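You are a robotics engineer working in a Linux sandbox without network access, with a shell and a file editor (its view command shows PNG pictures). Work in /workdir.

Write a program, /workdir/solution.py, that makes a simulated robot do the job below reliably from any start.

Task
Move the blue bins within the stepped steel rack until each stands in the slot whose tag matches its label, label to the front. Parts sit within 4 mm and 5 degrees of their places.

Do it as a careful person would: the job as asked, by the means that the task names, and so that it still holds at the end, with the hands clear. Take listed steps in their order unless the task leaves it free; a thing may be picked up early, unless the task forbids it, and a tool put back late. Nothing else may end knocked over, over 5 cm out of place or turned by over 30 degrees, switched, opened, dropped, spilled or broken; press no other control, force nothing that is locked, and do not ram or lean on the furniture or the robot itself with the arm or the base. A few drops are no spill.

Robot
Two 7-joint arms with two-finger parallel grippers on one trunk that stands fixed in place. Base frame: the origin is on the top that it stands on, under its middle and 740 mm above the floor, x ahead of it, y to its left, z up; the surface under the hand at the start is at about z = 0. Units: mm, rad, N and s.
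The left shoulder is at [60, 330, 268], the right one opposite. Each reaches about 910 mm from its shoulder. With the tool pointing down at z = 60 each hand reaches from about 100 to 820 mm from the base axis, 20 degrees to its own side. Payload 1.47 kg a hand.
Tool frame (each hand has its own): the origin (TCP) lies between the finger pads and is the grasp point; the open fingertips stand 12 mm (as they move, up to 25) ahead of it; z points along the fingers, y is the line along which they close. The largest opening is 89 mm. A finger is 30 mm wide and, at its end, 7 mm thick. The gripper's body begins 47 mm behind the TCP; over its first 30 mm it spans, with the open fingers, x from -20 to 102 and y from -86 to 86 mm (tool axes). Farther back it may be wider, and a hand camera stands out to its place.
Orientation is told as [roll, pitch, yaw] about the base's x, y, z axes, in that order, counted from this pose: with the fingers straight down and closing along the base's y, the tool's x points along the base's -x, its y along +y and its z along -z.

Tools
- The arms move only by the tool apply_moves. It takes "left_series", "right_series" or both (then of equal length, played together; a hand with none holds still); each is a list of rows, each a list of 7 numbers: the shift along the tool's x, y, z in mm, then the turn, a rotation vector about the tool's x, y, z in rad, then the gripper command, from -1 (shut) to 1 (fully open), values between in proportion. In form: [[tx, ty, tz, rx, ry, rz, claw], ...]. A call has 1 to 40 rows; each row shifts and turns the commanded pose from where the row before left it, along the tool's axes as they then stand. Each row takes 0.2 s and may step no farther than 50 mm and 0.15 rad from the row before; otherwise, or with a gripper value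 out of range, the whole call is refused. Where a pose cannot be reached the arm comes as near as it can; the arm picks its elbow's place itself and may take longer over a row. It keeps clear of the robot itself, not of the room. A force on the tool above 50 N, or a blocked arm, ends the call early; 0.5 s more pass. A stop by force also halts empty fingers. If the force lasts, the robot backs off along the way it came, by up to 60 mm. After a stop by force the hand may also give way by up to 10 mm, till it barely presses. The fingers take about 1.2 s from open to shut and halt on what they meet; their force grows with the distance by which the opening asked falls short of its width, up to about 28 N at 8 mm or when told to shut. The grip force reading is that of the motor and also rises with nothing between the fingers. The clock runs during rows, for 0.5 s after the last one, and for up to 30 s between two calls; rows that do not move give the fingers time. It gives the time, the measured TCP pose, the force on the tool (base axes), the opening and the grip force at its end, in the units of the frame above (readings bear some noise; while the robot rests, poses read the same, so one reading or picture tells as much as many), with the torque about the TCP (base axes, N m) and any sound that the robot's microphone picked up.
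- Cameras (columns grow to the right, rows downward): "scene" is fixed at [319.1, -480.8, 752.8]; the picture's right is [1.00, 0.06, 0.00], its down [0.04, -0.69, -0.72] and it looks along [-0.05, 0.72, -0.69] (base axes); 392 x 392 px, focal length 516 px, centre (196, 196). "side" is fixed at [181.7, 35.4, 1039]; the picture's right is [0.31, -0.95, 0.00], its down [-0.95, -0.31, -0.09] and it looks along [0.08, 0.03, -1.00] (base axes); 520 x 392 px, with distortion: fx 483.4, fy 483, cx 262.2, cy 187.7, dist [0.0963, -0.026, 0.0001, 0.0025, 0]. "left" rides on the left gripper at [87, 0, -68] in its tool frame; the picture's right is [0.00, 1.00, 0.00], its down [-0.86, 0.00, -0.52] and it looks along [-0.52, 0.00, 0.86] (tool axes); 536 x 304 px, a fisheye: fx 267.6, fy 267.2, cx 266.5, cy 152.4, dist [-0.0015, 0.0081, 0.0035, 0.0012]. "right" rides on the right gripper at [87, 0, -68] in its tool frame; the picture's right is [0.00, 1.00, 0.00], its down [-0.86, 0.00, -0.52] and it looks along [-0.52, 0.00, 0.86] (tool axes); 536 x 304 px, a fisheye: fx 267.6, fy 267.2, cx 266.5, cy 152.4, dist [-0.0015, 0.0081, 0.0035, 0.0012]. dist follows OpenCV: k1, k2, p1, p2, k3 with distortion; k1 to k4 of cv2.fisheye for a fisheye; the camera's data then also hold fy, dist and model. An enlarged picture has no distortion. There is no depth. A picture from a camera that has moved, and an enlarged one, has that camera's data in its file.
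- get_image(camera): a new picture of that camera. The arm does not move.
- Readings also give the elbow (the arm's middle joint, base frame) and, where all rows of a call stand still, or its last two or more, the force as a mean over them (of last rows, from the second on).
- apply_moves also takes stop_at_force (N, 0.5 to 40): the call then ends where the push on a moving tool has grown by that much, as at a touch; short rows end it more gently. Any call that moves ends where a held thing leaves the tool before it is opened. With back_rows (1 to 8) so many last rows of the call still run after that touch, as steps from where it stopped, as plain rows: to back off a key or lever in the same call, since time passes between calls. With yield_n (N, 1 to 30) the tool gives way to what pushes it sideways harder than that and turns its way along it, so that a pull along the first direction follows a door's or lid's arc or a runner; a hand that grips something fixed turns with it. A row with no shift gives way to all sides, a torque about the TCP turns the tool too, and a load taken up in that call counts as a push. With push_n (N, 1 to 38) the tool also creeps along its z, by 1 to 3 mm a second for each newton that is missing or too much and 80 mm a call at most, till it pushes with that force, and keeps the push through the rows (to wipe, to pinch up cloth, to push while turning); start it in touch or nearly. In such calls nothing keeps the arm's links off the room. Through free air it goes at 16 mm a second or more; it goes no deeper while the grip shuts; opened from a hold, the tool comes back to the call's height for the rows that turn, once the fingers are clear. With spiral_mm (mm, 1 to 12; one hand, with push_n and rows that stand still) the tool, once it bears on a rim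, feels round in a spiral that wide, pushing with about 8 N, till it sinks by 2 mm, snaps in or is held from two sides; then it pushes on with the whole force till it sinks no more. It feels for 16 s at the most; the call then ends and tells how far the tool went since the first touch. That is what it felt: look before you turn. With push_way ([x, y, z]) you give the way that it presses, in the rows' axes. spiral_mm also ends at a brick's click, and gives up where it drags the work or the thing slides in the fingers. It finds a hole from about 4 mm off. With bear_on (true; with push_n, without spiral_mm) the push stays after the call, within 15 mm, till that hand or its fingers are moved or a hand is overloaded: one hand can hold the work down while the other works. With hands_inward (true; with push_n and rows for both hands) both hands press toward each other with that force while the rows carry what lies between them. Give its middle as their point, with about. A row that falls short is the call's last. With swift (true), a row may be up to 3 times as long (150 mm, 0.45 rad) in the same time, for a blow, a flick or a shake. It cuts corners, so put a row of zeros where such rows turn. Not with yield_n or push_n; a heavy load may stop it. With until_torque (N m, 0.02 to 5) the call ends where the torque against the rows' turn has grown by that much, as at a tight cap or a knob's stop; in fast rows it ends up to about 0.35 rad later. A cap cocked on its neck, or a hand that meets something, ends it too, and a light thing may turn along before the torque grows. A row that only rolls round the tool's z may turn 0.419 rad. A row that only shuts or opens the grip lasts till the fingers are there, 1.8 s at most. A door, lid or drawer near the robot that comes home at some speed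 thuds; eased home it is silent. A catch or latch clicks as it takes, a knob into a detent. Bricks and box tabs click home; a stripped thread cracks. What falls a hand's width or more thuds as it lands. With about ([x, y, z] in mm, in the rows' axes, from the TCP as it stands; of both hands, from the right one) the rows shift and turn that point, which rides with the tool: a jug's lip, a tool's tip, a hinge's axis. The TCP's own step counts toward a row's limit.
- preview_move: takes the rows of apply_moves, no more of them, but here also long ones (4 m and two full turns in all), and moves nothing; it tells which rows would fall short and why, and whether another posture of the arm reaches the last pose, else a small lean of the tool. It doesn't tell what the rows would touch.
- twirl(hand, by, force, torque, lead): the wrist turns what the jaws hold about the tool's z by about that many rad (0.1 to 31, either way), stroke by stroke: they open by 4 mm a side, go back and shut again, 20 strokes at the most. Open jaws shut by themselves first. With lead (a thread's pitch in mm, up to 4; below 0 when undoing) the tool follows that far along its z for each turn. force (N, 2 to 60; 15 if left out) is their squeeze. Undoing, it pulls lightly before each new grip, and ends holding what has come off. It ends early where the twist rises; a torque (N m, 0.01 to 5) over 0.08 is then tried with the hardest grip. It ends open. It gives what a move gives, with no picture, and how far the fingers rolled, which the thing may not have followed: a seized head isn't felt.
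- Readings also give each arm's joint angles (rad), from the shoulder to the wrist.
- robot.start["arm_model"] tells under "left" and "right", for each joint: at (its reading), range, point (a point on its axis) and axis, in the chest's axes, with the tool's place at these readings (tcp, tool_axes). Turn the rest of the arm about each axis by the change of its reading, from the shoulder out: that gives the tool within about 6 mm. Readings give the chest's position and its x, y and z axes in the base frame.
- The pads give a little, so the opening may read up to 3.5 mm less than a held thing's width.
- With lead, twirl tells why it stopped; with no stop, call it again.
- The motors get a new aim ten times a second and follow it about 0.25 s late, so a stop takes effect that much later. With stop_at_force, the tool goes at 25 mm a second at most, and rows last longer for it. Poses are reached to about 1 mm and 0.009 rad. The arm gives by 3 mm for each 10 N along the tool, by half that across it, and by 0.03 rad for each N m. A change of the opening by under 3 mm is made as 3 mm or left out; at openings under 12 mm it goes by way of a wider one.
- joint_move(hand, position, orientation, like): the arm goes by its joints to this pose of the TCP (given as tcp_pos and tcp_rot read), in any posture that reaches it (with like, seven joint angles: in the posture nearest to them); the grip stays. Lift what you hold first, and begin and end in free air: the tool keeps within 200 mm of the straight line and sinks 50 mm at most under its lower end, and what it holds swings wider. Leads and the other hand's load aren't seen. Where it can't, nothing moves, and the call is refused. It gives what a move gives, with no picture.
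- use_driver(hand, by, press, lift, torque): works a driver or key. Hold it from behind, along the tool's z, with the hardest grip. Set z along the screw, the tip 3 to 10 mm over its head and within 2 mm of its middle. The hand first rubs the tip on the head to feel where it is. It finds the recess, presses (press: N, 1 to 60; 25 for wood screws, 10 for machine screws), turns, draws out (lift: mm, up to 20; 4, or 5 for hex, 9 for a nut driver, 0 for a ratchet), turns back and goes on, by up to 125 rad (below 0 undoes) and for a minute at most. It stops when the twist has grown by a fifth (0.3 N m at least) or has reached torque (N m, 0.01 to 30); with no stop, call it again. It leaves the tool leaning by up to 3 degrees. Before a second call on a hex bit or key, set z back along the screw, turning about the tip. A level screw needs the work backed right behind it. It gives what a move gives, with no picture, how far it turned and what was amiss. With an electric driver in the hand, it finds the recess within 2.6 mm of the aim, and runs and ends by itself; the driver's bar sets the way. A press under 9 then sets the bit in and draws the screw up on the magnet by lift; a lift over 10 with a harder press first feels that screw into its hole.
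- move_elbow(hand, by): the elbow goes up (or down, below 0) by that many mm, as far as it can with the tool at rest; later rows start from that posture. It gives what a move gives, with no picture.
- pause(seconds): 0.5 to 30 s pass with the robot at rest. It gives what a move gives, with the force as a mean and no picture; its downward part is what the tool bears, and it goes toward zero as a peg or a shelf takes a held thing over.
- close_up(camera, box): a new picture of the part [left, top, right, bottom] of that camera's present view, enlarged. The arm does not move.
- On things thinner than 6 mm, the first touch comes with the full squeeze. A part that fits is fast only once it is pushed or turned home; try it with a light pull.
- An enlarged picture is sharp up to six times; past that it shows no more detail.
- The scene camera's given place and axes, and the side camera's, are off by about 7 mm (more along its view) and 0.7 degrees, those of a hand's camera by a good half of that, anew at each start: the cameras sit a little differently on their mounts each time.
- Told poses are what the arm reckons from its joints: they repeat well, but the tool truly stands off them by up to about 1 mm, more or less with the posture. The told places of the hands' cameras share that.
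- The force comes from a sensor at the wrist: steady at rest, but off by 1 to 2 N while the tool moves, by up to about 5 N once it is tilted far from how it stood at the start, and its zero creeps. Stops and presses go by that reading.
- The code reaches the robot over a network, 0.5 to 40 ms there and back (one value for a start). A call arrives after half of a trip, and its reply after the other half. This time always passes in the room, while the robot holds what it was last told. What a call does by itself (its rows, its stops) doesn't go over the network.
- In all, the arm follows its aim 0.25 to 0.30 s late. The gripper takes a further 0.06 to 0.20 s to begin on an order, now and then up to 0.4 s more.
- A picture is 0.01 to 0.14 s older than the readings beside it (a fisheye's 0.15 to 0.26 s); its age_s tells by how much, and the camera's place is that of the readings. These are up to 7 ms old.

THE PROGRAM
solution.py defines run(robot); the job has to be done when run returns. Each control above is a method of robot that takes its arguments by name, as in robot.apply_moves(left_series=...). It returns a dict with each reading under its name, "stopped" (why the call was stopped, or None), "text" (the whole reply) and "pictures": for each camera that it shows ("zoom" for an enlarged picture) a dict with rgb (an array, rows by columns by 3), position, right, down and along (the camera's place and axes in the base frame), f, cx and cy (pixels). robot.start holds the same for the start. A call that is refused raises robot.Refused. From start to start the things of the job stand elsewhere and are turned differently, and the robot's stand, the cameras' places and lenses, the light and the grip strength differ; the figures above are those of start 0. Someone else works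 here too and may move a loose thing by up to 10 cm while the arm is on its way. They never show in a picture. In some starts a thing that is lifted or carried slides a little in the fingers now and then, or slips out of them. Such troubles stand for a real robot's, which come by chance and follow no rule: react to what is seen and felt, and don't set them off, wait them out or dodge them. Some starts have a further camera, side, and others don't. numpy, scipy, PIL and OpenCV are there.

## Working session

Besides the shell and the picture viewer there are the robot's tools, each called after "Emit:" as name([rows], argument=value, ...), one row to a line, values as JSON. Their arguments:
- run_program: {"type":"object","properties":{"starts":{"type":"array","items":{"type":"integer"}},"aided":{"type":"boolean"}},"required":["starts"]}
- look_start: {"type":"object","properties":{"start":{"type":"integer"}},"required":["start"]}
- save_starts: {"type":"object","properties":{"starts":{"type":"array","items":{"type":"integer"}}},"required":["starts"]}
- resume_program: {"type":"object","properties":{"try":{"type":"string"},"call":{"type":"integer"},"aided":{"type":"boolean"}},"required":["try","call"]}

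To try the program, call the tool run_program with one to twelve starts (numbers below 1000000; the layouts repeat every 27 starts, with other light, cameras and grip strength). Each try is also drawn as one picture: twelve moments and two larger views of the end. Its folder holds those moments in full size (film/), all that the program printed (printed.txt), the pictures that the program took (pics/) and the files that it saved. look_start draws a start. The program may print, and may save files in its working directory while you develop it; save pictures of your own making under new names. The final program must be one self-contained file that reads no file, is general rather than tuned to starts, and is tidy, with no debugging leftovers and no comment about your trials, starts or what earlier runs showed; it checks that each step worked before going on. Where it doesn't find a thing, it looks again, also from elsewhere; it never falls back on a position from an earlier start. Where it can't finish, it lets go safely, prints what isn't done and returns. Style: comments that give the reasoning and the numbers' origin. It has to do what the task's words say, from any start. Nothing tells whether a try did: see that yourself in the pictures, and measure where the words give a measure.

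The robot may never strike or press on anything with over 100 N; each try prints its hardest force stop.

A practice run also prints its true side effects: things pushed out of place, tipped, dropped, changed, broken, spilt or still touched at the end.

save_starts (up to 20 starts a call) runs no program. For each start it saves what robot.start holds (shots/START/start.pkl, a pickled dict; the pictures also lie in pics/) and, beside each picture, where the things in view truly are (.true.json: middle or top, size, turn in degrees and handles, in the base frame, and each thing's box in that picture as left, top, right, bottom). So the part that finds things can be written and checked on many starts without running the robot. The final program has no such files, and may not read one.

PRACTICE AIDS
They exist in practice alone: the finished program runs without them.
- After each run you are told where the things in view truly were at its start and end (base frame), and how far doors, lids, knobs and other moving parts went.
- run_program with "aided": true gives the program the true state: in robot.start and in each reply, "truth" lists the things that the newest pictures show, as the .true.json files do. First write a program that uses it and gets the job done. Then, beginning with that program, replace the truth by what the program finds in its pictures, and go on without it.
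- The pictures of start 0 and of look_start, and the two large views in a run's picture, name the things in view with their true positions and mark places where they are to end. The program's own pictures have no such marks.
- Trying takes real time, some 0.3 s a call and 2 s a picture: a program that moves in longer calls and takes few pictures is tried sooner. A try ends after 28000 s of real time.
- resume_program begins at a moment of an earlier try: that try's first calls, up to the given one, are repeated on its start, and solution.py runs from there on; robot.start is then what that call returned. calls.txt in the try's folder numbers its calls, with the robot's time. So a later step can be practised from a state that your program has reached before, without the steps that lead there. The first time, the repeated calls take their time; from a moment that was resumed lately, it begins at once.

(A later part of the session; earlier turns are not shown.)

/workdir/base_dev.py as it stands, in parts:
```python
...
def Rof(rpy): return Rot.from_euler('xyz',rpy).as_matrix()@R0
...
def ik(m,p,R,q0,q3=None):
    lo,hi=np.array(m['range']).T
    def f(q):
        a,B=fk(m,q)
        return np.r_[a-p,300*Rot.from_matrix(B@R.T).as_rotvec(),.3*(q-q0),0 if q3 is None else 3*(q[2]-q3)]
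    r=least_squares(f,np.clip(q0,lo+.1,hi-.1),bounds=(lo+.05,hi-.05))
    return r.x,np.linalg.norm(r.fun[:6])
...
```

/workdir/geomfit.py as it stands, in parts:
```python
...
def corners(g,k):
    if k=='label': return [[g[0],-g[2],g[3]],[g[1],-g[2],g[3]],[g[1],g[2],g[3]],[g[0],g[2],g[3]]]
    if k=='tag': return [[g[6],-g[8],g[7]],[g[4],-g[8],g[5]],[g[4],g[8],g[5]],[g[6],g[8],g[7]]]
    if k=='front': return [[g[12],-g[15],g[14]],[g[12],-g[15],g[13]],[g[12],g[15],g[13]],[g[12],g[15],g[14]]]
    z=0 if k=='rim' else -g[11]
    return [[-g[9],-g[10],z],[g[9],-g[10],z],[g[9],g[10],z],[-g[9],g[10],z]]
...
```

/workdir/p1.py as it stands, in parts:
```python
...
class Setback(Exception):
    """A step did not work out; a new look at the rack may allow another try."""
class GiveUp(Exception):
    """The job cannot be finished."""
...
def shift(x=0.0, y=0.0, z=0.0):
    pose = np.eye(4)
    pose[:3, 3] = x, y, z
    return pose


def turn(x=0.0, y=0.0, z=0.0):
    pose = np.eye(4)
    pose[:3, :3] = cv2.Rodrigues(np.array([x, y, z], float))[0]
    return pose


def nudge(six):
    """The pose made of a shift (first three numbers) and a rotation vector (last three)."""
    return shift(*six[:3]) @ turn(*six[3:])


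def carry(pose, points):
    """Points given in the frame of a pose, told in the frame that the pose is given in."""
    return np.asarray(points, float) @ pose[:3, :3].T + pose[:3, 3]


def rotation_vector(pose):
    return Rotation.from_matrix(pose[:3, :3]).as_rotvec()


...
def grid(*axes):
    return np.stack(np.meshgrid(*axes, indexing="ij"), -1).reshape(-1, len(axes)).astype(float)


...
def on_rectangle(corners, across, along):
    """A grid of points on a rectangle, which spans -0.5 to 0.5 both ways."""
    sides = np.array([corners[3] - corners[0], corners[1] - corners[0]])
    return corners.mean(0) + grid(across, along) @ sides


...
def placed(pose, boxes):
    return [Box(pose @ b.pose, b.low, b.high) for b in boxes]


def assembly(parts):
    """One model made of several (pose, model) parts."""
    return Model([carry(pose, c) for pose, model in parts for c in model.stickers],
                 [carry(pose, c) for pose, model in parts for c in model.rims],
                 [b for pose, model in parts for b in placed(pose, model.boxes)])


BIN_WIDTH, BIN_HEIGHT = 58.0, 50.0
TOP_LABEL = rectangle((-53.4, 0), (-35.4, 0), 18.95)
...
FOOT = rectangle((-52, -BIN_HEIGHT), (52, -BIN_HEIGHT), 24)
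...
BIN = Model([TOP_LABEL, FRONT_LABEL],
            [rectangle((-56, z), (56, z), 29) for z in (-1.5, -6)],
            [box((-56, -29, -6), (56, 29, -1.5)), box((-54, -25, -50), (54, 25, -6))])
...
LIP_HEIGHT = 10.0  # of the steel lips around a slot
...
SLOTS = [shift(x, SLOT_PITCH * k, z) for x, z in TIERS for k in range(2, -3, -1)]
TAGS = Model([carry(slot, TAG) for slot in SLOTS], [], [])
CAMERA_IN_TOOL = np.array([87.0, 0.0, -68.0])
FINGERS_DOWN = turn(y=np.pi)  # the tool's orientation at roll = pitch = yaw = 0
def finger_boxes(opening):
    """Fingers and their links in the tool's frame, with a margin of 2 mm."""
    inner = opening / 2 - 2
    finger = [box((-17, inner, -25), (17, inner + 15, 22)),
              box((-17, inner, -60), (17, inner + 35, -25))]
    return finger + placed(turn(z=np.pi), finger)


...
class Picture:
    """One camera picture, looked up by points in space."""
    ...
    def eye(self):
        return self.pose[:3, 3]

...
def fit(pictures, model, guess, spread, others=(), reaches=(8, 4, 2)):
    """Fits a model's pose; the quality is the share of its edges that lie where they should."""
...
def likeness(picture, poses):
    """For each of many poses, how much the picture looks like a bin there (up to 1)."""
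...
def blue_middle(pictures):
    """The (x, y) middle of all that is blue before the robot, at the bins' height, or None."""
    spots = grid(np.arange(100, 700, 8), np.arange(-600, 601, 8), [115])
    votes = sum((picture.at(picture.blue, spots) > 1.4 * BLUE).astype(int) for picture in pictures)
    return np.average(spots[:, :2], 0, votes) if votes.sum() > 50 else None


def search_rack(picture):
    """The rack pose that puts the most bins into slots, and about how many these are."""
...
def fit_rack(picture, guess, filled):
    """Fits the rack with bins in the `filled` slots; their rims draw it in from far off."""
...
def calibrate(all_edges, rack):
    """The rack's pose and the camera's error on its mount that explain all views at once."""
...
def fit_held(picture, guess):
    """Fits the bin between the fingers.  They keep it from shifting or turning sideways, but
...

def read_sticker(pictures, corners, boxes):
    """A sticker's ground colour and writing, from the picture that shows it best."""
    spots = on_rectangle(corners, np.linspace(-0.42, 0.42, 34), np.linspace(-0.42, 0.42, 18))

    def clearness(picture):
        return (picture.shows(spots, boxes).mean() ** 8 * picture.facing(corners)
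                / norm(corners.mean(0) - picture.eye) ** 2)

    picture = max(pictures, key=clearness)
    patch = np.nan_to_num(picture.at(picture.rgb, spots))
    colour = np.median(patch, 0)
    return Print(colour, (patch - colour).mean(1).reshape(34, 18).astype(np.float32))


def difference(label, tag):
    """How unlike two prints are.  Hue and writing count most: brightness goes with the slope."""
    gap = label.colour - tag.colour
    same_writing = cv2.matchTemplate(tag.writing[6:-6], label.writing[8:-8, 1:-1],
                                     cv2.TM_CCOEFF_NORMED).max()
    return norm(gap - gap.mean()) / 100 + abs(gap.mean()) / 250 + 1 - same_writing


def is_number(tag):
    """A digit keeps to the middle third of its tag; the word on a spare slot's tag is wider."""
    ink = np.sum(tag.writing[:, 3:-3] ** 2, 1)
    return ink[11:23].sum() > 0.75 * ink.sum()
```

View /workdir/v/patches.png

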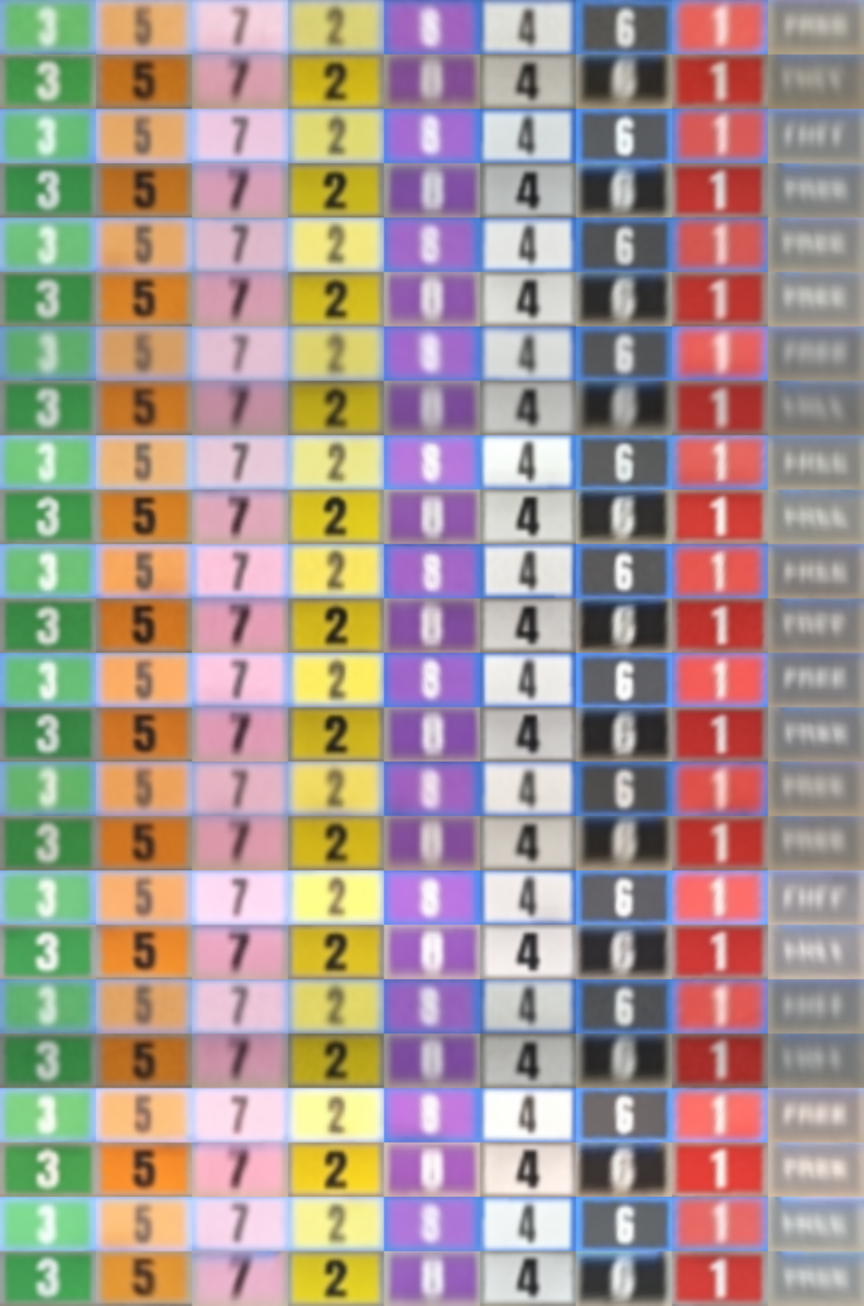

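View /workdir/v/views.png

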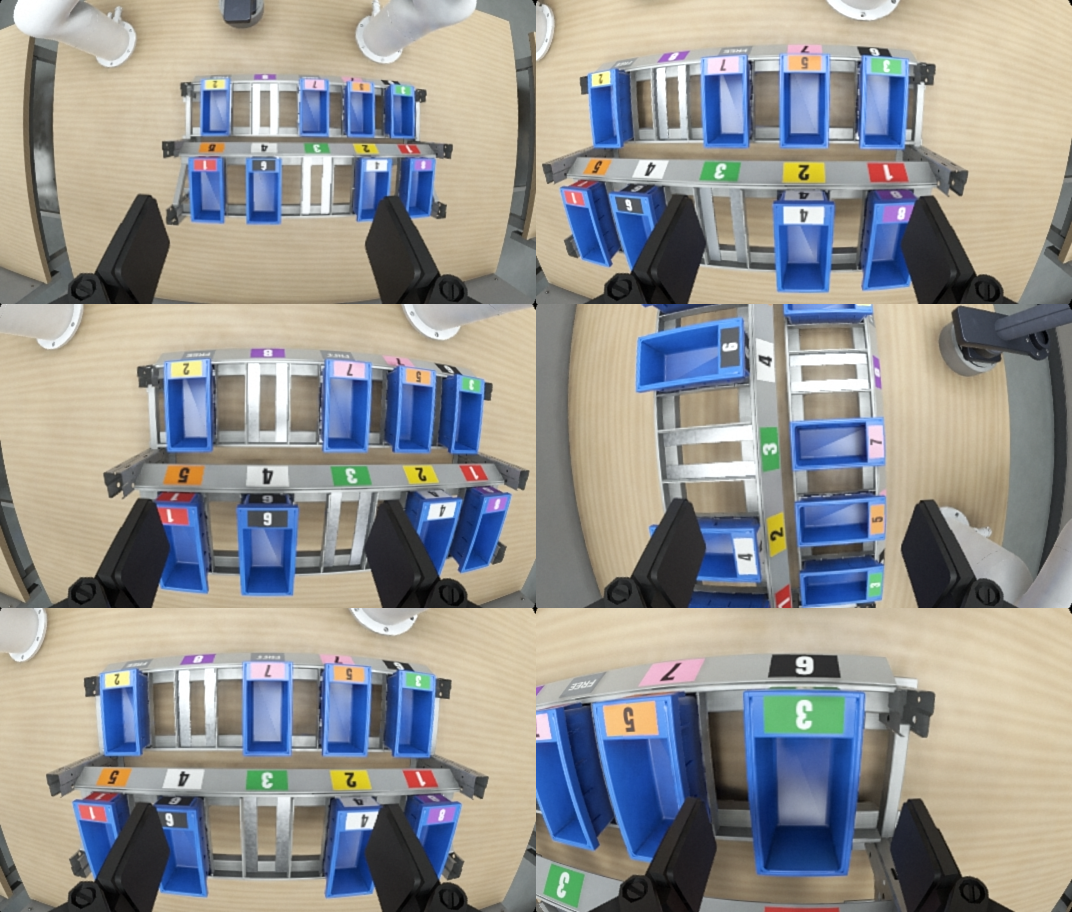

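```bash
cd /workdir && python - <<'E'
from base_dev import *
m=pickle.load(open('shots/0/start.pkl','rb'))['arm_model']['left']
print(np.array(m['range']).T)
for p in [(242,342,72),(242,342,100),(242,342,255),(192,192,72),(192,192,255),(242,246,72),(388,342,155),(235,294,309),(192,-192,72),(338,-192,155)]:
    print(p,[(pt,'%.1f'%ik(m,np.array(p),Rof([0,pt,0]),np.array([1,-.6,-.4,2.1,-.2,1.6,-2.4]))[1]) for pt in (-.15,0,.1,.2,.35)],ik(m,np.array(p),Rof([0,.1,0]),np.array([1,-.6,-.4,2.1,-.2,1.6,-2.4]))[0])
for s in range(0,40,5):
    S=pickle.load(open(f'shots/{s}/start.pkl','rb'));print(S['left_tcp_pos'],S['left_tcp_rot'],S['right_tcp_pos'],S['right_tcp_rot'],list(S['pictures']))
print([k for k in S])
E
ls runs; sed -n 1,12p runs/006_start1/calls.txt | cut -c1-200
```

```text
[[-3.05 -2.02 -3.05 -0.05 -3.05 -1.66 -3.05]
 [ 3.05  2.06  3.05  3.16  3.05  3.11  3.05]]
(242, 342, 72) [(-0.15, '24.2'), (0, '0.0'), (0.1, '0.0'), (0.2, '0.0'), (0.35, '0.0')] [ 0.51 -0.92 -0.79  3.09 -0.71  1.05 -2.71]
(242, 342, 100) [(-0.15, '13.3'), (0, '0.0'), (0.1, '0.0'), (0.2, '0.0'), (0.35, '0.0')] [ 0.53 -1.04 -0.73  3.04 -0.65  1.2  -2.7 ]
(242, 342, 255) [(-0.15, '0.0'), (0, '0.0'), (0.1, '0.0'), (0.2, '0.0'), (0.35, '0.0')] [ 0.75 -1.18 -0.49  2.66 -0.4   1.7  -2.61]
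(192, 192, 72) [(-0.15, '7.2'), (0, '0.0'), (0.1, '0.0'), (0.2, '0.0'), (0.35, '0.0')] [ 1.13 -0.81 -0.57  3.11 -0.44  0.88 -2.11]
(192, 192, 255) [(-0.15, '0.0'), (0, '0.0'), (0.1, '0.0'), (0.2, '0.0'), (0.35, '0.0')] [ 1.01 -1.02 -0.2   2.69 -0.09  1.52 -2.22]
(242, 246, 72) [(-0.15, '8.4'), (0, '0.0'), (0.1, '0.0'), (0.2, '0.0'), (0.35, '0.0')] [ 0.82 -0.72 -0.57  3.06 -0.44  0.86 -2.44]
(388, 342, 155) [(-0.15, '0.0'), (0, '0.0'), (0.1, '0.0'), (0.2, '0.0'), (0.35, '0.0')] [ 0.9  -0.49 -0.89  2.54 -0.42  1.07 -2.82]
(235, 294, 309) [(-0.15, '0.0'), (0, '0.0'), (0.1, '0.0'), (0.2, '0.0'), (0.35, '0.0')] [ 0.87 -1.09 -0.37  2.51 -0.26  1.77 -2.48]
(192, -192, 72) [(-0.15, '0.0'), (0, '0.0'), (0.1, '0.0'), (0.2, '0.0'), (0.35, '0.0')] [ 1.35  0.45 -0.06  1.92  0.17  0.81 -1.97]
(338, -192, 155) [(-0.15, '0.0'), (0, '0.0'), (0.1, '0.0'), (0.2, '0.0'), (0.35, '0.0')] [ 1.15  0.51 -0.12  1.55  0.16  1.14 -2.18]
[338.0, 431.2, 414.2] [0.0, 0.0, 0.0] [384.0, 75.5, 381.0] [0.0, 0.0, 0.0] ['scene', 'right', 'left', 'side']
[451.8, 400.8, 315.2] [0.0, 0.0, -0.004] [382.2, -84.9, 342.1] [0.0, 0.0, 0.0] ['scene', 'right', 'left', 'side']
[344.8, 185.5, 345.2] [0.0, -0.002, -0.002] [359.8, -153.7, 322.6] [0.0, 0.002, 0.0] ['scene', 'right', 'left', 'side']
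[348.5, 400.0, 353.0] [-0.002, 0.0, 0.0] [315.9, 52.3, 373.0] [0.0, 0.0, 0.0] ['scene', 'right', 'left', 'side']
[394.6, 242.2, 366.8] [0.0, -0.002, 0.002] [377.0, -106.7, 411.9] [-0.002, 0.0, 0.0] ['scene', 'right', 'left', 'side']
[379.5, 264.9, 382.9] [0.0, 0.0, 0.0] [380.0, -93.0, 369.8] [0.002, 0.003, -0.002] ['scene', 'right', 'left', 'side']
[328.6, 394.5, 387.4] [0.0, -0.002, 0.0] [462.3, 23.9, 307.4] [0.0, -0.002, 0.0] ['scene', 'right', 'left', 'side']
[375.0, 271.4, 363.0] [0.002, -0.002, 0.002] [319.5, -25.8, 388.6] [-0.002, 0.0, 0.0] ['scene', 'right', 'left', 'side']
['stopped', 'text', 'time_s', 'left_tcp_pos', 'left_tcp_rot', 'left_ft_force', 'left_moment', 'left_gripper_width', 'left_finger_force', 'left_joint angles', 'left_elbow', 'right_tcp_pos', 'right_tcp_rot', 'right_ft_force', 'right_moment', 'right_gripper_width', 'right_finger_force', 'right_joint angles', 'right_elbow', 'chest position', 'chest axes', 'pictures', 'arm_model']
002_start1
004_start0
005_start0
006_start1
006_start10
006_start11
006_start12
006_start2
006_start3
006_start4
006_start5
006_start6
006_start7
006_start8
006_start9
007_start2
1 3.4 s apply_moves
2 4.2 s apply_moves
3 6.1 s joint_move
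4 6.1 s get_image
5 8.0 s apply_moves
6 8.1 s get_image
7 10.0 s apply_moves
8 10.0 s get_image
9 12.9 s apply_moves
10 12.9 s get_image
11 15.9 s apply_moves
12 15.9 s get_image
```

```bash
cd /workdir && python - <<'E'
s=open('p1.py').read()
old=s[s.index('def read_sticker'):s.index('    def clearness')]
new='''def read_sticker(pictures, corners, boxes):
    """A sticker's ground colour and writing, from the picture that shows it best."""
    # The writing's size goes with the sticker's height; a tag is 1.64 times as wide as high.
    half = 0.42 * 1.64 * norm(corners[1] - corners[0]) / norm(corners[3] - corners[0])
    spots = on_rectangle(corners, np.linspace(-half, half, 34), np.linspace(-0.42, 0.42, 18))

'''
s=s.replace(old,new)
open('p1.py','w').write(s)
E
cat > p2.py <<'E'


# ---------------------------------------------------------------------------- the arm

OPEN, SHUT = 0.8, -1.0  # 0.8 is 80 mm: each finger is then midway between two neighbouring bins


class Arm:
    """One arm with its gripper and camera.  Moves are reckoned from the measured pose."""

    def __init__(self, robot, hand):
        self.robot, self.hand = robot, hand
        self.side = 1 if hand == "left" else -1
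        self.reply = robot.start
        self.claw = 1.0
        self.mount = np.eye(4)  # how the camera truly sits, in its told frame

    def reading(self, name):
        return np.array(self.reply[f"{self.hand}_{name}"])

    @property
    def pose(self):
        spin = Rotation.from_euler("xyz", self.reading("tcp_rot")).as_rotvec()
        return nudge([*self.reading("tcp_pos"), *spin]) @ FINGERS_DOWN

    @property
    def holds_bin(self):
        return self.claw == SHUT and self.reading("gripper_width") > 40  # a bin is 48 at least

    def rows(self, path, step):
        """Rows that lead straight from pose to pose, `step` mm or 0.12 rad at a time."""
        rows, here = [], self.pose
        for goal in path:
            change = inv(here) @ goal
            way, spin = change[:3, 3], rotation_vector(change)
            count = int(np.ceil(max(norm(way) / step, norm(spin) / 0.12, 1)))
            rows += [[*carry(turn(*(-spin * i / count)), way / count), *(spin / count), self.claw]
                     for i in range(count)]
            here = goal
        return np.array(rows).tolist()

    def reaches(self, *path):
        try:
            reply = self.robot.preview_move(**{f"{self.hand}_series": self.rows(path, 45)})
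        except self.robot.Refused:
            return False
        return not any("fall short" in key for key in reply)

    def feel(self, *path, step=3, force=None):
        """Follows the path; tells whether a touch of `force` N (or an overload) stopped it."""
        # The still row at the end lets the arm come to rest before the next picture.
        rows = self.rows(path, step) + [[0, 0, 0, 0, 0, 0, self.claw]]
        guard = {"stop_at_force": force} if force else {}
        for first in range(0, len(rows), 40):
            series = {f"{self.hand}_series": rows[first:first + 40]}
            self.reply = self.robot.apply_moves(**series, **guard)
            if self.reply["stopped"]:
                return True
        return False

    def move(self, *path, step=35, force=None):
        """Follows a path that should be free."""
        if self.feel(*path, step=step, force=force):
            raise Setback(self.reply["stopped"])
        error = inv(self.pose) @ path[-1]
        if norm(error[:3, 3]) > 5 or norm(rotation_vector(error)) > 0.05:  # five times the usual
            raise Setback("the arm fell short of its aim")

    def at_height(self, z):
        return shift(z=z - self.pose[2, 3]) @ self.pose

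    def grip(self, claw):
        self.claw = claw
        self.feel()

    def swing_to(self, pose):
        """Goes there in a posture (elbow up and outward) that serves the whole rack."""
        angles = Rotation.from_matrix((pose @ inv(FINGERS_DOWN))[:3, :3]).as_euler("xyz")
        self.reply = self.robot.joint_move(
            hand=self.hand, position=pose[:3, 3].tolist(), orientation=angles.tolist(),
            like=[1.0, -0.4, -0.4, 2.0, -0.1, 1.5, -2.4])

    def stand_aside(self):
        """Swings the raised arm round its shoulder till it points 25 degrees outward."""
        shoulder, raised = shift(60, 330 * self.side), self.at_height(FREE_HEIGHT)
        x, y, _ = raised[:3, 3] - shoulder[:3, 3]
        outward = shoulder @ turn(z=self.side * np.radians(25))
        self.move(raised, outward @ shift(360, 0, FREE_HEIGHT)
                  @ turn(z=-np.arctan2(y, x)) @ FINGERS_DOWN)

    def look(self):
        data = self.robot.get_image(camera=self.hand)["pictures"][self.hand]
        picture = Picture(data, placed(self.pose, finger_boxes(self.reading("gripper_width"))))
        picture.pose = picture.told @ self.mount
        return picture


# ---------------------------------------------------------------------------- the job

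# The tool in the frame of the bin that it grips across its width.  At 13 mm under the rim the
# fingertips stay just above the slot's lips.  The lean of 0.2 rad lets the arm reach slots
# close to its shoulder, and gives the camera a view of the tag before the bin.
GRIP = shift(2, 0, -13) @ turn(y=0.2) @ FINGERS_DOWN
APPROACH = 58.0  # this far above the grip, the open fingertips are 30 mm clear of the bin
# Upper bins end at 168; the carried one hangs 37 under the TCP and may slide and tip 40 more.
CARRY_HEIGHT = 255.0
FREE_HEIGHT = 400.0  # far enough above the rack for joint moves, which may sag
SEATED = 3.0  # a foot corner within this of its place is in the slot: a lip holds it 8 mm up

Bin = namedtuple("Bin", "pose home")


def view(x, y, z, pitch, yaw=0.0):
    """The tool pose that puts the hand camera at (x, y, z)."""
    return shift(x, y, z) @ turn(z=yaw) @ turn(y=pitch) @ FINGERS_DOWN @ shift(*-CAMERA_IN_TOOL)


def foot_offsets(pose, slot):
    """How far a bin's four foot corners are from their places in a slot, in the slot's axes."""
    return carry(inv(slot) @ pose, FOOT) - FOOT


def is_seated(pose, slot):
    return abs(foot_offsets(pose, slot)).max() < SEATED


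def obstructs(pose, slot):
    """Whether a bin reaches into the room that a slot's bin and the fingers beside it need."""
    spots = carry(inv(slot) @ pose, grid(np.linspace(-56, 56, 5), (-29, 0, 29), (0, -BIN_HEIGHT)))
    return bool(np.all(abs(spots) < (60, 52, 45), 1).any())


class Job:
    def __init__(self, robot):
        self.robot = robot
        self.hint = blue_middle([Picture(data) for data in robot.start["pictures"].values()])
        # Either arm reaches a rack that stands in the middle.
        on_right = self.hint is not None and self.hint[1] < -40
        self.arm = Arm(robot, "right" if on_right else "left")
        self.idle_arm = Arm(robot, "left" if on_right else "right")
        self.rack = None
        self.tags = {}  # slot index -> Print, for the slots that carry a number
        self.bins = []

    def slot(self, index):
        return self.rack @ SLOTS[index]

    def boxes(self, but=None):
        return [b for one in self.bins if one is not but for b in placed(one.pose, BIN.boxes)]

    # ---- looking

    def find_rack(self):
        """Looks down from where the fixed cameras saw blue, then from elsewhere."""
        spots = [(380, 0), (380, 250), (380, -250), (550, 150), (550, -150)]
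        self.arm.move(self.arm.at_height(FREE_HEIGHT))
        for x, y in spots if self.hint is None else [self.hint, *spots]:
            try:
                self.arm.swing_to(view(x - 50, y, 600, 0.45))
            except self.robot.Refused:
                continue
            picture = self.arm.look()
            self.rack, score = search_rack(picture)
            if score > 2.5:  # each bin in a slot gives about 0.8
                return picture
        raise GiveUp("the rack was not found")

    def front_views(self):
        """Three pictures that between them show every tag and label past the fingers."""
        pictures = []
        nearer_end = 1 if (inv(self.rack) @ self.arm.pose)[1, 3] > 0 else -1
        for y in (144, 0, -144):
            self.arm.move(self.rack @ view(-70, nearer_end * y, 400, 0.3))
            pictures.append(self.arm.look())
        return pictures

    def measure_rack(self):
        """Finds the rack's pose, the camera's mount and the tags; returns the pictures."""
        pictures = [self.find_rack()]
        # With the wrist turned, the mount's error turns too and so stands out from the rack's.
        self.arm.move(self.rack @ view(40, -20, 400, 0.45, 1.5))
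        pictures += [self.arm.look(), *self.front_views()]
        filled = np.flatnonzero(likeness(pictures[0], self.rack @ np.array(SLOTS)) > 0.3)
        fits = [fit_rack(picture, self.rack, filled) for picture in pictures]
        if min(f.quality for f in fits) < 0.4:
            raise Setback("the rack could not be measured")
        self.rack, self.arm.mount = calibrate([f.edges[0] for f in fits], self.rack)
        for picture in pictures:
            picture.pose = picture.told @ self.arm.mount
        boxes = [b for i in filled for b in placed(self.slot(i), BIN.boxes)]
        tags = [read_sticker(pictures, carry(self.rack, tag), boxes) for tag in TAGS.stickers]
        self.tags = {i: tag for i, tag in enumerate(tags) if is_number(tag)}
        return pictures[2:]

    def take_stock(self, pictures):
        """Finds the bins and gives each the slot whose tag is most like its label."""
        slots = self.rack @ np.array(SLOTS)
        guesses = slots[np.max([likeness(picture, slots) for picture in pictures], 0) > 0.4]
        poses = []
        for i, guess in enumerate(guesses):
            others = [b for other in np.delete(guesses, i, 0) for b in placed(other, BIN.boxes)]
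            found = fit(pictures, BIN, guess, (4, 4, 4, 0.04, 0.04, 0.04), others)
            if found.quality > 0.4:
                poses.append(found.pose)
        boxes = [b for pose in poses for b in placed(pose, BIN.boxes)]
        labels = [read_sticker(pictures, carry(pose, TOP_LABEL), boxes) for pose in poses]
        costs = np.array([[difference(label, tag) for tag in self.tags.values()]
                          for label in labels])
        self.costs = costs
        self.bins = [Bin(poses[i], list(self.tags)[j]) for i, j in zip(*linear_sum_assignment(costs))]

    def inspect(self, one):
        """Measures a standing bin from where the hand is."""
        found = fit([self.arm.look()], BIN, one.pose, (4, 4, 4, 0.04, 0.04, 0.04), self.boxes(one))
        if found.quality < 0.4:
            raise Setback("a bin is not where it should be")
        return found.pose

    def sight(self, hang, index):
        """Measures the carried bin (in the tool's frame) and a slot in one picture."""
        if not self.arm.holds_bin:
            raise Setback("the bin slipped out of the fingers")
        picture = self.arm.look()
        held = fit_held(picture, self.arm.pose @ hang)
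        slot = fit([picture], assembly([(inv(SLOTS[index]), TAGS)]), self.slot(index),
                   (2, 2, 2, 0.002, 0.002, 0.003), self.boxes() + placed(held.pose, BIN.boxes))
        if min(held.quality, slot.quality) < 0.35:
            raise Setback("the carried bin or its slot could not be made out")
        return inv(self.arm.pose) @ held.pose, slot.pose

    # ---- moving bins

    def travel(self, goal):
        """Up, across and down, so that neither hand nor bin sweeps through the rack."""
        arm = self.arm
        arm.move(arm.at_height(max(arm.pose[2, 3], CARRY_HEIGHT)),
                 shift(z=max(CARRY_HEIGHT - goal[2, 3], 0)) @ goal, step=25)
        arm.move(goal, step=25)

    def pick(self, one):
        """Lifts a bin just out of its slot; returns its pose in the tool's frame."""
        arm = self.arm
        arm.claw = OPEN
        self.travel(shift(z=APPROACH) @ one.pose @ GRIP)
        pose = self.inspect(one)
        arm.move(shift(z=APPROACH - 20) @ pose @ GRIP, pose @ GRIP, step=5, force=8)
        arm.grip(SHUT)
        if abs(arm.reading("gripper_width") - BIN_WIDTH) > 4:  # the pads give by up to 3.5
            arm.grip(OPEN)
            raise Setback("the fingers did not close on the bin's rim")
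        self.bins = [other for other in self.bins if other is not one]
        hang = inv(arm.pose) @ pose
        arm.move(shift(z=LIP_HEIGHT + 5) @ arm.pose, step=5, force=10)
        return hang

    def place(self, hang, index):
        """Lines the bin up just over the lips and lowers it till it is seen to be seated."""
        arm, landed = self.arm, False
        self.travel(shift(z=LIP_HEIGHT + 40) @ self.slot(index) @ inv(hang))  # room for a slide
        for _ in range(10):
            hang, slot = self.sight(hang, index)
            offsets = foot_offsets(arm.pose @ hang, slot)
            seat = slot @ inv(hang)
            if landed and abs(offsets).max() < SEATED:
                return
            if landed:  # on a lip: up again before going sideways
                arm.move(shift(z=LIP_HEIGHT + 4 - offsets[:, 2].min()) @ arm.pose, step=5, force=10)
                landed = False
            elif abs(offsets[:, :2]).max() < 1 and np.ptp(offsets[:, 2]) < 3:
                landed = arm.feel(shift(z=-2) @ seat, force=3)
            else:
                landed = arm.feel(shift(z=LIP_HEIGHT + 4) @ seat, step=5, force=4)
        raise Setback("the bin would not go into its slot")

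    def let_go(self):
        self.arm.grip(OPEN)
        self.arm.move(shift(z=APPROACH) @ self.arm.pose, step=5, force=8)

    def transfer(self, one, index):
        self.place(self.pick(one), index)
        self.let_go()
        moved = Bin(self.slot(index), one.home)
        if not is_seated(self.inspect(moved), moved.pose):
            raise Setback("the bin did not stay in its slot")
        self.bins.append(moved)

    # ---- planning

    def misplaced(self):
        return [one for one in self.bins if not is_seated(one.pose, self.slot(one.home))]

    def is_free(self, index, but=None):
        return not any(obstructs(one.pose, self.slot(index)) for one in self.bins if one is not but)

    def next_move(self):
        """A bin whose slot is free goes home; else one makes way into any free slot."""
        waiting = sorted(self.misplaced(), key=lambda one: norm((one.pose - self.arm.pose)[:2, 3]))
        for one in waiting:
            if self.is_free(one.home, but=one):
                return one, one.home
        for one, other, index in product(waiting, waiting, range(len(SLOTS))):
            if obstructs(one.pose, self.slot(other.home)) and self.is_free(index):
                return one, index
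        raise GiveUp("no slot is free")

    def sort(self):
        self.idle_arm.stand_aside()
        self.take_stock(self.measure_rack())
        for _ in range(6):
            if not self.misplaced():
                return
            try:
                while self.misplaced():
                    self.transfer(*self.next_move())
            except Setback as reason:
                print(f"Looking again: {reason}")
                if self.arm.holds_bin:
                    raise GiveUp("stuck")
                self.arm.grip(OPEN)
            self.arm.move(self.arm.at_height(max(self.arm.pose[2, 3], CARRY_HEIGHT)))
            self.arm.claw = 1.0
            self.take_stock(self.front_views())


def run(robot):
    job = Job(robot)
    job.sort()
    print(len(job.bins), len(job.misplaced()))
E
cat > rec.py <<'E'


# ======== practice recorder ========
import pickle as _pk, traceback as _tb, time as _time
np.set_printoptions(precision=2,suppress=True,linewidth=220)
_LOG=[];_D=[]
def _log(*a): _LOG.append(' '.join(str(x) for x in a))
def _six(p): return np.r_[p[:3,3],np.degrees(rotation_vector(p))]
class _Rec:
    def __init__(s,r): s.r=r;s.start=r.start;s.Refused=r.Refused;s.n=0;s.last=r.start
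    def __getattr__(s,name):
        def f(**k):
            s.n+=1
            o=getattr(s.r,name)(**k)
            if name=='get_image':
                h=k['camera'];h2=h if h in('left','right') else 'left'
                _D.append(dict(n=s.n,pic=o['pictures'][h],truth=o.get('truth'),pos=s.last[h2+'_tcp_pos'],rot=s.last[h2+'_tcp_rot'],w=s.last[h2+'_gripper_width']))
                t=o.get('truth');x=''
                if t:
                    t=min(t,key=lambda t:norm(np.array(t['centre'])-s.last[h2+'_tcp_pos']));x=(t['centre'],t.get('tilt'),t.get('yaw'))
                _log(s.n,'PIC',len(_D)-1,x)
            elif name=='preview_move': _log(s.n,'preview',[ (a,o[a]) for a in o if 'short' in a])
            else:
                s.last=o;h=k.get('hand') or ('left' if 'left_series' in k else 'right')
                _log(s.n,'%.1f'%o['time_s'],name[:5],h[0],len(k.get(h+'_series',[])),k.get('stop_at_force',''),o[h+'_tcp_pos'],o[h+'_tcp_rot'],'w',o[h+'_gripper_width'],'F',o[h+'_ft_force'],'q',np.array(o[h+'_joint angles']),(o['stopped'] or '')[:110])
            return o
        return f
def _wrap(owner,name,show):
    g=getattr(owner,name) if owner else globals()[name]
    def f(*a,**k):
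        r=g(*a,**k)
        try: _log('   ',name,*show(r,*a))
        except Exception as e: _log('   ',name,'logerr',e)
        return r
    setattr(owner,name,f) if owner else globals().__setitem__(name,f)
_wrap(None,'fit_rack',lambda r,*a:('%.2f'%r.quality,))
_wrap(None,'fit_held',lambda r,*a:('%.2f'%r.quality,'c',carry(r.pose,[0,0,-25])))
_wrap(None,'calibrate',lambda r,*a:(_six(r[0]),_six(r[1]),_D[0].update(rack=r[0],mount=r[1])))
_wrap(Job,'inspect',lambda r,s,one:(_six(inv(one.pose)@r),'c',carry(r,[0,0,-25])))
_wrap(Job,'sight',lambda r,s,*a:('rel',_six(inv(r[1])@s.arm.pose@r[0]),'hang',_six(GRIP@r[0]),'slot',_six(inv(s.slot(a[-1]))@r[1])[:3]))
_wrap(Job,'take_stock',lambda r,s,*a:['\n      %s %s'%(b.home,_six(inv(s.rack)@b.pose)) for b in s.bins])
_lsa=linear_sum_assignment
def linear_sum_assignment(c):
    i,j=_lsa(c);m=np.array(c,float);m[i,j]=9
    if len(i): _log('    match',np.array(c)[i,j],m.min(1))
    return i,j
_run=run
def run(robot):
    r=_Rec(robot)
    try: _run(r)
    except BaseException: print(_tb.format_exc()[-600:])
    finally:
        open('log.txt','w').write('\n'.join(_LOG)+'\n');_pk.dump(_D,open('D.pkl','wb'))
E
cat p1.py p2.py rec.py > solution.py && python -c "import solution"
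```

```text
(no output)
```

Emit:
run_program(starts=[1,2], aided=true)

```text
start 1: the program ran to its end; ended at 241 s after 143 calls; force stops 0; side effects: none; picture: runs/008_start1/film.png
truly, at the start (base frame, mm): numbered bin middle [338.0, -192.0, 143.0], turned -90.0 degrees; numbered bin middle [192.0, -192.0, 60.0], turned -90.0 degrees; numbered bin middle [192.0, 192.0, 60.0], turned -90.0 degrees; numbered bin middle [338.0, 96.0, 143.0], turned -90.0 degrees; numbered bin middle [192.0, 96.0, 60.0], turned -90.0 degrees; numbered bin middle [338.0, -96.0, 143.0], turned -90.0 degrees; numbered bin middle [192.0, 0.0, 60.0], turned -90.0 degrees; numbered bin middle [338.0, 192.0, 143.0], turned -90.0 degrees
truly, at the end (base frame, mm): numbered bin middle [339.0, 192.0, 143.0], turned -90.0 degrees; numbered bin middle [338.0, 97.0, 143.0], turned -90.0 degrees; numbered bin middle [338.0, 0.0, 143.0], turned -90.0 degrees; numbered bin middle [339.0, -96.0, 143.0], turned -90.0 degrees; numbered bin middle [338.0, -192.0, 143.0], turned -90.0 degrees; numbered bin middle [193.0, 191.0, 60.0], turned -90.0 degrees; numbered bin middle [192.0, 97.0, 60.0], turned -90.0 degrees; numbered bin middle [193.0, -97.0, 60.0], turned -90.0 degrees
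8 0

start 2: the program ran to its end; ended at 60 s after 34 calls; force stops 0; side effects: slot bin6 is still touched; picture: runs/008_start2/film.png
truly, at the start (base frame, mm): numbered bin middle [388.0, -142.0, 143.0], turned -90.0 degrees; numbered bin middle [242.0, -142.0, 60.0], turned -90.0 degrees; numbered bin middle [242.0, 242.0, 60.0], turned -90.0 degrees; numbered bin middle [388.0, 146.0, 143.0], turned -90.0 degrees; numbered bin middle [242.0, 146.0, 60.0], turned -90.0 degrees; numbered bin middle [388.0, -46.0, 143.0], turned -90.0 degrees; numbered bin middle [242.0, 50.0, 60.0], turned -90.0 degrees; numbered bin middle [388.0, 242.0, 143.0], turned -90.0 degrees
truly, at the end (base frame, mm): numbered bin middle [388.0, -142.0, 143.0], turned -90.0 degrees; numbered bin middle [242.0, -142.0, 60.0], turned -90.0 degrees; numbered bin middle [388.0, 51.0, 143.0], turned -90.0 degrees; numbered bin middle [388.0, 146.0, 143.0], turned -90.0 degrees; numbered bin middle [242.0, 146.0, 60.0], turned -90.0 degrees; numbered bin middle [388.0, -46.0, 143.0], turned -90.0 degrees; numbered bin middle [242.0, 50.0, 60.0], turned -90.0 degrees; numbered bin middle [388.0, 242.0, 143.0], turned -90.0 degrees
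Looking again: stopped in row 3 (left hand): the force on the tool changed by as much as was asked; the commanded pose now lies on the row's line, as far along as the tool got
  File "solution.py", line 475, in move
    raise Setback(self.reply["stopped"])
<run_path>.Setback: stopped in row 3 (left hand): the force on the tool changed by as much as was asked; the commanded pose now lies on the row's line, as far along as the tool got

During handling of the above exception, another exception occurred:

Traceback (most recent call last):
  File "solution.py", line 789, in run
    try: _run(r)
         ~~~~^^^
  File "solution.py", line 738, in run
    job.sort()
    ~~~~~~~~^^
  File "solution.py", line 729, in sort
    raise GiveUp("stuck")
<run_path>.GiveUp: stuck
```

```bash
cd /workdir && cut -c1-190 runs/008_start2/log.txt; grep -E "sight|match|fit_held" runs/008_start1/log.txt | cut -c1-170 | head -30
```

```text
1 3.8 apply r 16  [385.9, -482.3, 399.7] [0.0, 0.003, -0.979] w 89.0 F [0.4, 0.2, 0.0] q [-0.36 -0.37 -0.06  1.91 -0.02  1.6  -2.58] 
2 4.8 apply l 2  [321.0, 223.6, 400.2] [-0.002, 0.0, 0.0] w 89.0 F [-0.3, 0.3, -0.2] q [ 1.13 -0.73 -0.43  2.08 -0.29  1.73 -2.39] 
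3 7.0 joint l 0  [361.0, 59.1, 500.7] [0.0, 0.449, -0.004] w 89.0 F [-0.7, 0.1, -0.2] q [ 0.36  0.34  0.31  0.79  0.24  2.37 -2.33] 
4 PIC 0 ([388.0, 146.0, 143.0], 0, -90.0)
5 11.4 apply l 14  [283.4, 84.5, 301.5] [0.005, 0.448, 1.504] w 89.0 F [0.1, -0.1, 0.0] q [ 0.11 -0.78  0.35  2.52  0.7   1.29 -1.43] 
6 PIC 1 ([388.0, 146.0, 143.0], 0, -90.0)
7 14.8 apply l 14  [232.2, 199.6, 308.9] [0.0, 0.297, 0.002] w 89.0 F [-0.2, -0.1, -0.4] q [ 0.4  -0.69  0.06  2.38  0.16  1.72 -2.7 ] 
8 PIC 2 ([388.0, 242.0, 143.0], 0, -90.0)
9 16.6 apply l 6  [232.7, 55.2, 309.3] [0.0, 0.297, 0.002] w 89.0 F [-0.4, -0.2, -0.3] q [ 0.47 -0.39  0.31  2.15  0.32  1.59 -2.43] 
10 PIC 3 ([388.0, 146.0, 143.0], 0, -90.0)
11 18.4 apply l 6  [232.9, -87.6, 309.2] [0.0, 0.299, 0.002] w 89.0 F [-0.7, 0.1, -0.3] q [ 0.56  0.02  0.49  1.78  0.25  1.49 -2.13] 
12 PIC 4 ([388.0, -46.0, 143.0], 0, -90.0)
    fit_rack 0.72
    fit_rack 0.79
    fit_rack 0.80
    fit_rack 0.78
    fit_rack 0.79
    calibrate [241.38  49.83   0.06   0.     0.    -0.09] [-0.58 -1.94 10.8   0.06 -0.4  -0.02] None
    match [0.29 0.44 0.29 0.42 0.15 0.22 0.28 0.26] [1.06 0.91 0.76 0.99 1.03 0.87 0.74 1.33]
    take_stock 
      7 [ -0.04 191.61  85.97  -1.96  -1.54  -0.17] 
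      9 [ 0.13 96.12 85.53 -0.66 -0.98  0.32] 
      1 [ 0.01 -0.23 85.79  0.3  -0.67 -0.16] 
      6 [   0.01 -191.4    86.57    0.4    -1.38    0.25] 
      3 [145.87 192.02 168.43  -0.12  -0.4   -0.2 ] 
      8 [145.64  95.78 168.42   0.08   0.     0.06] 
      0 [145.75 -95.79 167.17   0.59   1.19   0.26] 
      5 [ 145.92 -191.78  167.64    0.08    0.68   -0.16]
13 26.4 apply l 16  [244.8, 241.5, 255.0] [-0.037, 0.183, -0.01] w 80.0 F [-0.1, 0.0, 0.0] q [ 0.35 -0.84 -0.01  2.61  0.09  1.53 -2.81] 
14 28.2 apply l 6  [244.9, 241.5, 131.4] [-0.037, 0.171, -0.012] w 80.0 F [-0.4, -0.6, -0.1] q [ 0.36 -0.74 -0.    2.92  0.1   1.11 -2.85] 
15 PIC 5 ([242.0, 242.0, 60.0], 0, -90.0)
    inspect [ 0.17  0.69 -0.96  0.78  0.94  0.17] c [242.09 241.59  60.06]
16 31.6 apply l 14 8 [244.2, 241.7, 71.4] [-0.021, 0.185, -0.011] w 80.0 F [0.0, 0.0, -0.2] q [ 0.38 -0.53 -0.01  3.    0.11  0.84 -2.86] 
17 33.6 apply l 1  [244.3, 242.0, 71.5] [-0.016, 0.185, -0.009] w 57.6 F [0.1, 0.5, 0.1] q [ 0.38 -0.53 -0.    3.    0.1   0.84 -2.85] 
18 35.1 apply l 5 10 [244.4, 241.5, 86.5] [-0.016, 0.185, -0.009] w 57.6 F [-0.1, -0.2, -0.7] q [ 0.35 -0.59  0.02  2.98  0.12  0.92 -2.86] 
19 39.3 apply l 18  [390.3, 49.6, 255.5] [-0.003, 0.196, -0.007] w 57.6 F [-0.1, 0.1, -0.9] q [ 0.45 -0.01  0.19  1.96  0.12  1.36 -2.54] 
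20 40.7 apply l 4  [389.9, 50.1, 204.1] [0.011, 0.195, -0.005] w 57.6 F [-0.6, 0.0, -0.3] q [ 0.45  0.03  0.2   2.06  0.11  1.22 -2.54] 
21 PIC 6 ([388.0, 51.0, 193.0], 2, -90.0)
    fit_held 0.65 c [387.06  50.72 192.56]
    sight rel [-0.27  0.18 49.38  0.52  1.1  -0.21] hang [-0.3   0.52  0.46 -0.1   1.4   0.1 ] slot [0.41 0.7  0.11]
22 43.4 apply l 9 4 [390.0, 50.1, 169.5] [0.0, 0.176, 0.003] w 57.6 F [-0.2, 0.0, -0.2] q [ 0.46  0.05  0.2   2.14  0.11  1.1  -2.54] 
23 PIC 7 ([388.0, 51.0, 158.0], 1, -90.0)
    fit_held 0.64 c [387.44  50.19 158.2 ]
    sight rel [-0.4   0.17 14.74 -0.01 -0.4   0.27] hang [-0.41  0.1   0.76  0.    0.97  0.  ] slot [0.27 0.41 0.41]
24 45.7 apply l 7 3 [390.3, 50.1, 155.3] [0.002, 0.178, -0.007] w 57.6 F [0.2, 0.1, 0.4] q [ 0.46  0.07  0.2   2.15  0.1   1.06 -2.55] stopped in row 7 (left hand): the force on the tool cha
25 PIC 8 ([388.0, 51.0, 144.0], 1, -90.0)
    fit_held 0.79 c [388.34  50.68 144.34]
    sight rel [-0.05  0.34  1.01  0.26 -1.01 -0.2 ] hang [-0.1   0.47  1.09  0.16  0.25  0.11] slot [0.56 0.61 0.26]
26 47.2 apply l 1  [390.3, 50.1, 155.2] [0.002, 0.178, -0.007] w 80.3 F [-0.1, 0.2, 0.0] q [ 0.46  0.07  0.2   2.15  0.1   1.06 -2.55] 
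27 50.3 apply l 13 8 [389.5, 49.8, 213.7] [0.002, 0.178, -0.007] w 80.3 F [-0.2, 0.0, -0.5] q [ 0.45  0.    0.2   2.06  0.11  1.23 -2.54] 
28 PIC 9 ([388.0, 51.0, 143.0], 0, -90.0)
    inspect [ 0.63  0.93  0.14  0.04 -0.18 -0.38] c [388.1   50.56 143.2 ]
29 52.4 apply l 7  [388.9, -46.7, 255.4] [0.012, 0.222, 0.005] w 80.3 F [-0.4, -0.2, -0.2] q [ 0.53  0.23  0.28  1.67  0.09  1.41 -2.35] 
30 53.6 apply l 3  [388.8, -45.1, 211.8] [0.012, 0.222, 0.005] w 80.3 F [0.0, 0.1, -0.1] q [ 0.53  0.25  0.28  1.77  0.09  1.29 -2.36] 
31 PIC 10 ([388.0, -46.0, 143.0], 0, -90.0)
    inspect [ 0.97 -0.02 -0.27 -0.28 -1.46 -0.22] c [388.07 -46.05 141.93]
32 56.8 apply l 13 8 [390.1, -46.3, 153.3] [0.004, 0.193, 0.003] w 80.3 F [-0.2, -0.1, 0.0] q [ 0.53  0.29  0.28  1.89  0.07  1.11 -2.36] 
33 58.7 apply l 1  [390.0, -46.3, 153.3] [0.004, 0.193, 0.003] w 57.3 F [-0.4, 1.1, 0.0] q [ 0.53  0.29  0.28  1.89  0.07  1.11 -2.36] 
34 59.8 apply l 4 10 [390.0, -46.4, 153.3] [0.004, 0.193, 0.003] w 57.3 F [-0.1, -1.4, 0.4] q [ 0.53  0.29  0.29  1.89  0.06  1.11 -2.36] stopped in row 3 (left hand): the force on the tool 
    match [0.33 0.59 0.32 0.61 0.11 0.33 0.27 0.24] [1.06 0.92 0.61 1.01 1.   0.92 0.76 1.24]
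    fit_held 0.68 c [335.77   0.41 193.38]
    sight rel [ 0.63  0.56 50.76  0.18  1.12 -0.17] hang [-0.47 -0.51  0.37  0.35  0.99 -0.2 ] slot [-0.67  0.14 -0.47]
    fit_held 0.82 c [336.18   0.15 144.57]
    sight rel [-0.09  0.6   1.19  0.12 -1.15  0.41] hang [-0.41 -0.28  1.21  0.51 -0.29 -0.19] slot [-0.54 -0.15  0.29]
    fit_held 0.68 c [188.88 191.81 110.22]
    sight rel [-0.89  0.3  49.55 -0.05  0.57  0.13] hang [-0.25 -0.29  0.11  0.08  0.27  0.11] slot [-0.14 -0.03  0.58]
    fit_held 0.58 c [190.04 191.05  74.83]
    sight rel [ 0.14 -0.18 14.78 -0.31  0.58  0.28] hang [-0.12 -0.2  -0.07  0.08  0.51  0.23] slot [-0.04 -0.18 -0.04]
    fit_held 0.89 c [191.07 190.73  61.16]
    sight rel [ 0.4  -0.97  1.07  0.18 -1.69 -0.41] hang [ 0.04 -0.12  1.18  0.01 -0.85  0.01] slot [-0.27  0.07 -0.01]
    fit_held 0.83 c [190.9  -97.11 109.48]
    sight rel [ 0.97 -0.87 48.9  -0.28 -0.08  0.  ] hang [-0.64 -0.13 -0.21 -0.13 -0.    0.03] slot [-0.43  0.35  0.49]
    fit_held 0.65 c [189.94 -95.77  74.52]
    sight rel [ 0.13  0.49 14.23  0.15 -0.13  0.32] hang [-0.24 -0.1  -0.26 -0.02  0.19  0.11] slot [-0.61  0.11  0.2 ]
    fit_held 0.83 c [190.48 -96.87  60.82]
    sight rel [ 0.68 -0.82  0.91  0.12 -0.33  0.28] hang [-0.6  -0.37 -0.17 -0.07 -0.02  0.14] slot [-0.71  0.34 -0.18]
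    fit_held 0.79 c [335.1  190.56 194.28]
    sight rel [-0.64 -0.68 51.54 -0.24  0.18 -0.02] hang [-0.07 -0.48  0.67 -0.01 -0.03 -0.17] slot [-0.39 -0.29 -0.35]
    fit_held 0.94 c [336.02 190.96 144.46]
    sight rel [ 0.13 -0.31  1.22 -0.34 -0.54  0.01] hang [-0.15 -0.34  1.26 -0.11 -0.66 -0.16] slot [-0.55 -0.22  0.15]
    fit_held 0.77 c [336.91 -96.65 193.65]
    sight rel [ 1.15 -0.2  50.68 -0.24 -1.29  0.08] hang [-0.31 -0.42 -0.46  0.06 -1.11  0.15] slot [-1.18  0.02 -0.13]
    fit_held 0.79 c [335.44 -96.52 157.75]
    sight rel [-1.05  0.59 13.91  0.16 -0.05  0.09] hang [-0.19 -0.27 -0.59  0.05 -1.02  0.11] slot [ 0.1  -0.82  0.75]
    fit_held 0.83 c [336.38 -97.22 157.57]
    sight rel [ 0.63 -0.62 14.44  0.17 -0.39  0.16] hang [-0.3  -0.48 -0.46  0.08 -1.36  0.12] slot [-0.8  -0.32  0.05]
    fit_held 0.81 c [335.44 -96.39 157.15]
    sight rel [-0.4   0.33 13.9  -0.25  0.17  0.12] hang [-0.18 -0.65 -0.5   0.05 -1.14  0.08] slot [-0.47 -0.25  0.16]
    fit_held 0.75 c [335.23 -96.92 144.36]
```

```bash
cd /workdir && python - <<'E'
s=open('p2.py').read()
s=s.replace("GRIP = shift(2, 0, -13)","GRIP = shift(2, 0, -10)").replace("At 13 mm under","At 10 mm under").replace("hangs 37 under","hangs 40 under")
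s=s.replace('''SEATED = 3.0  # a foot corner within this of its place is in the slot: a lip holds it 8 mm up
''','')
s=s.replace('''    return abs(foot_offsets(pose, slot)).max() < SEATED
''','''    """Within the job's 4 mm and 5 degrees, and no corner even halfway up a lip."""
    error = inv(slot) @ pose
    return (norm(error[:2, 3]) < 4 and norm(rotation_vector(error)) < np.radians(5)
            and abs(foot_offsets(pose, slot)[:, 2]).max() < LIP_HEIGHT / 2)
''')
s=s.replace("if landed and abs(offsets).max() < SEATED:","if landed and is_seated(arm.pose @ hang, slot):")
s=s.replace('''    # ---- looking
''','''    def settled(self, pose):
        """A seated bin's height and tilt are known better from its slot than from a picture."""
        for slot in self.rack @ np.array(SLOTS):
            if is_seated(pose, slot):
                return shift(*(pose - slot)[:2, 3]) @ slot
        return pose

    # ---- looking
''')
s=s.replace("poses.append(found.pose)","poses.append(self.settled(found.pose))").replace("        return found.pose\n","        return self.settled(found.pose)\n")
open('p2.py','w').write(s)
E
cat p1.py p2.py rec.py > solution.py && python -c "import solution"
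```

```text
(no output)
```

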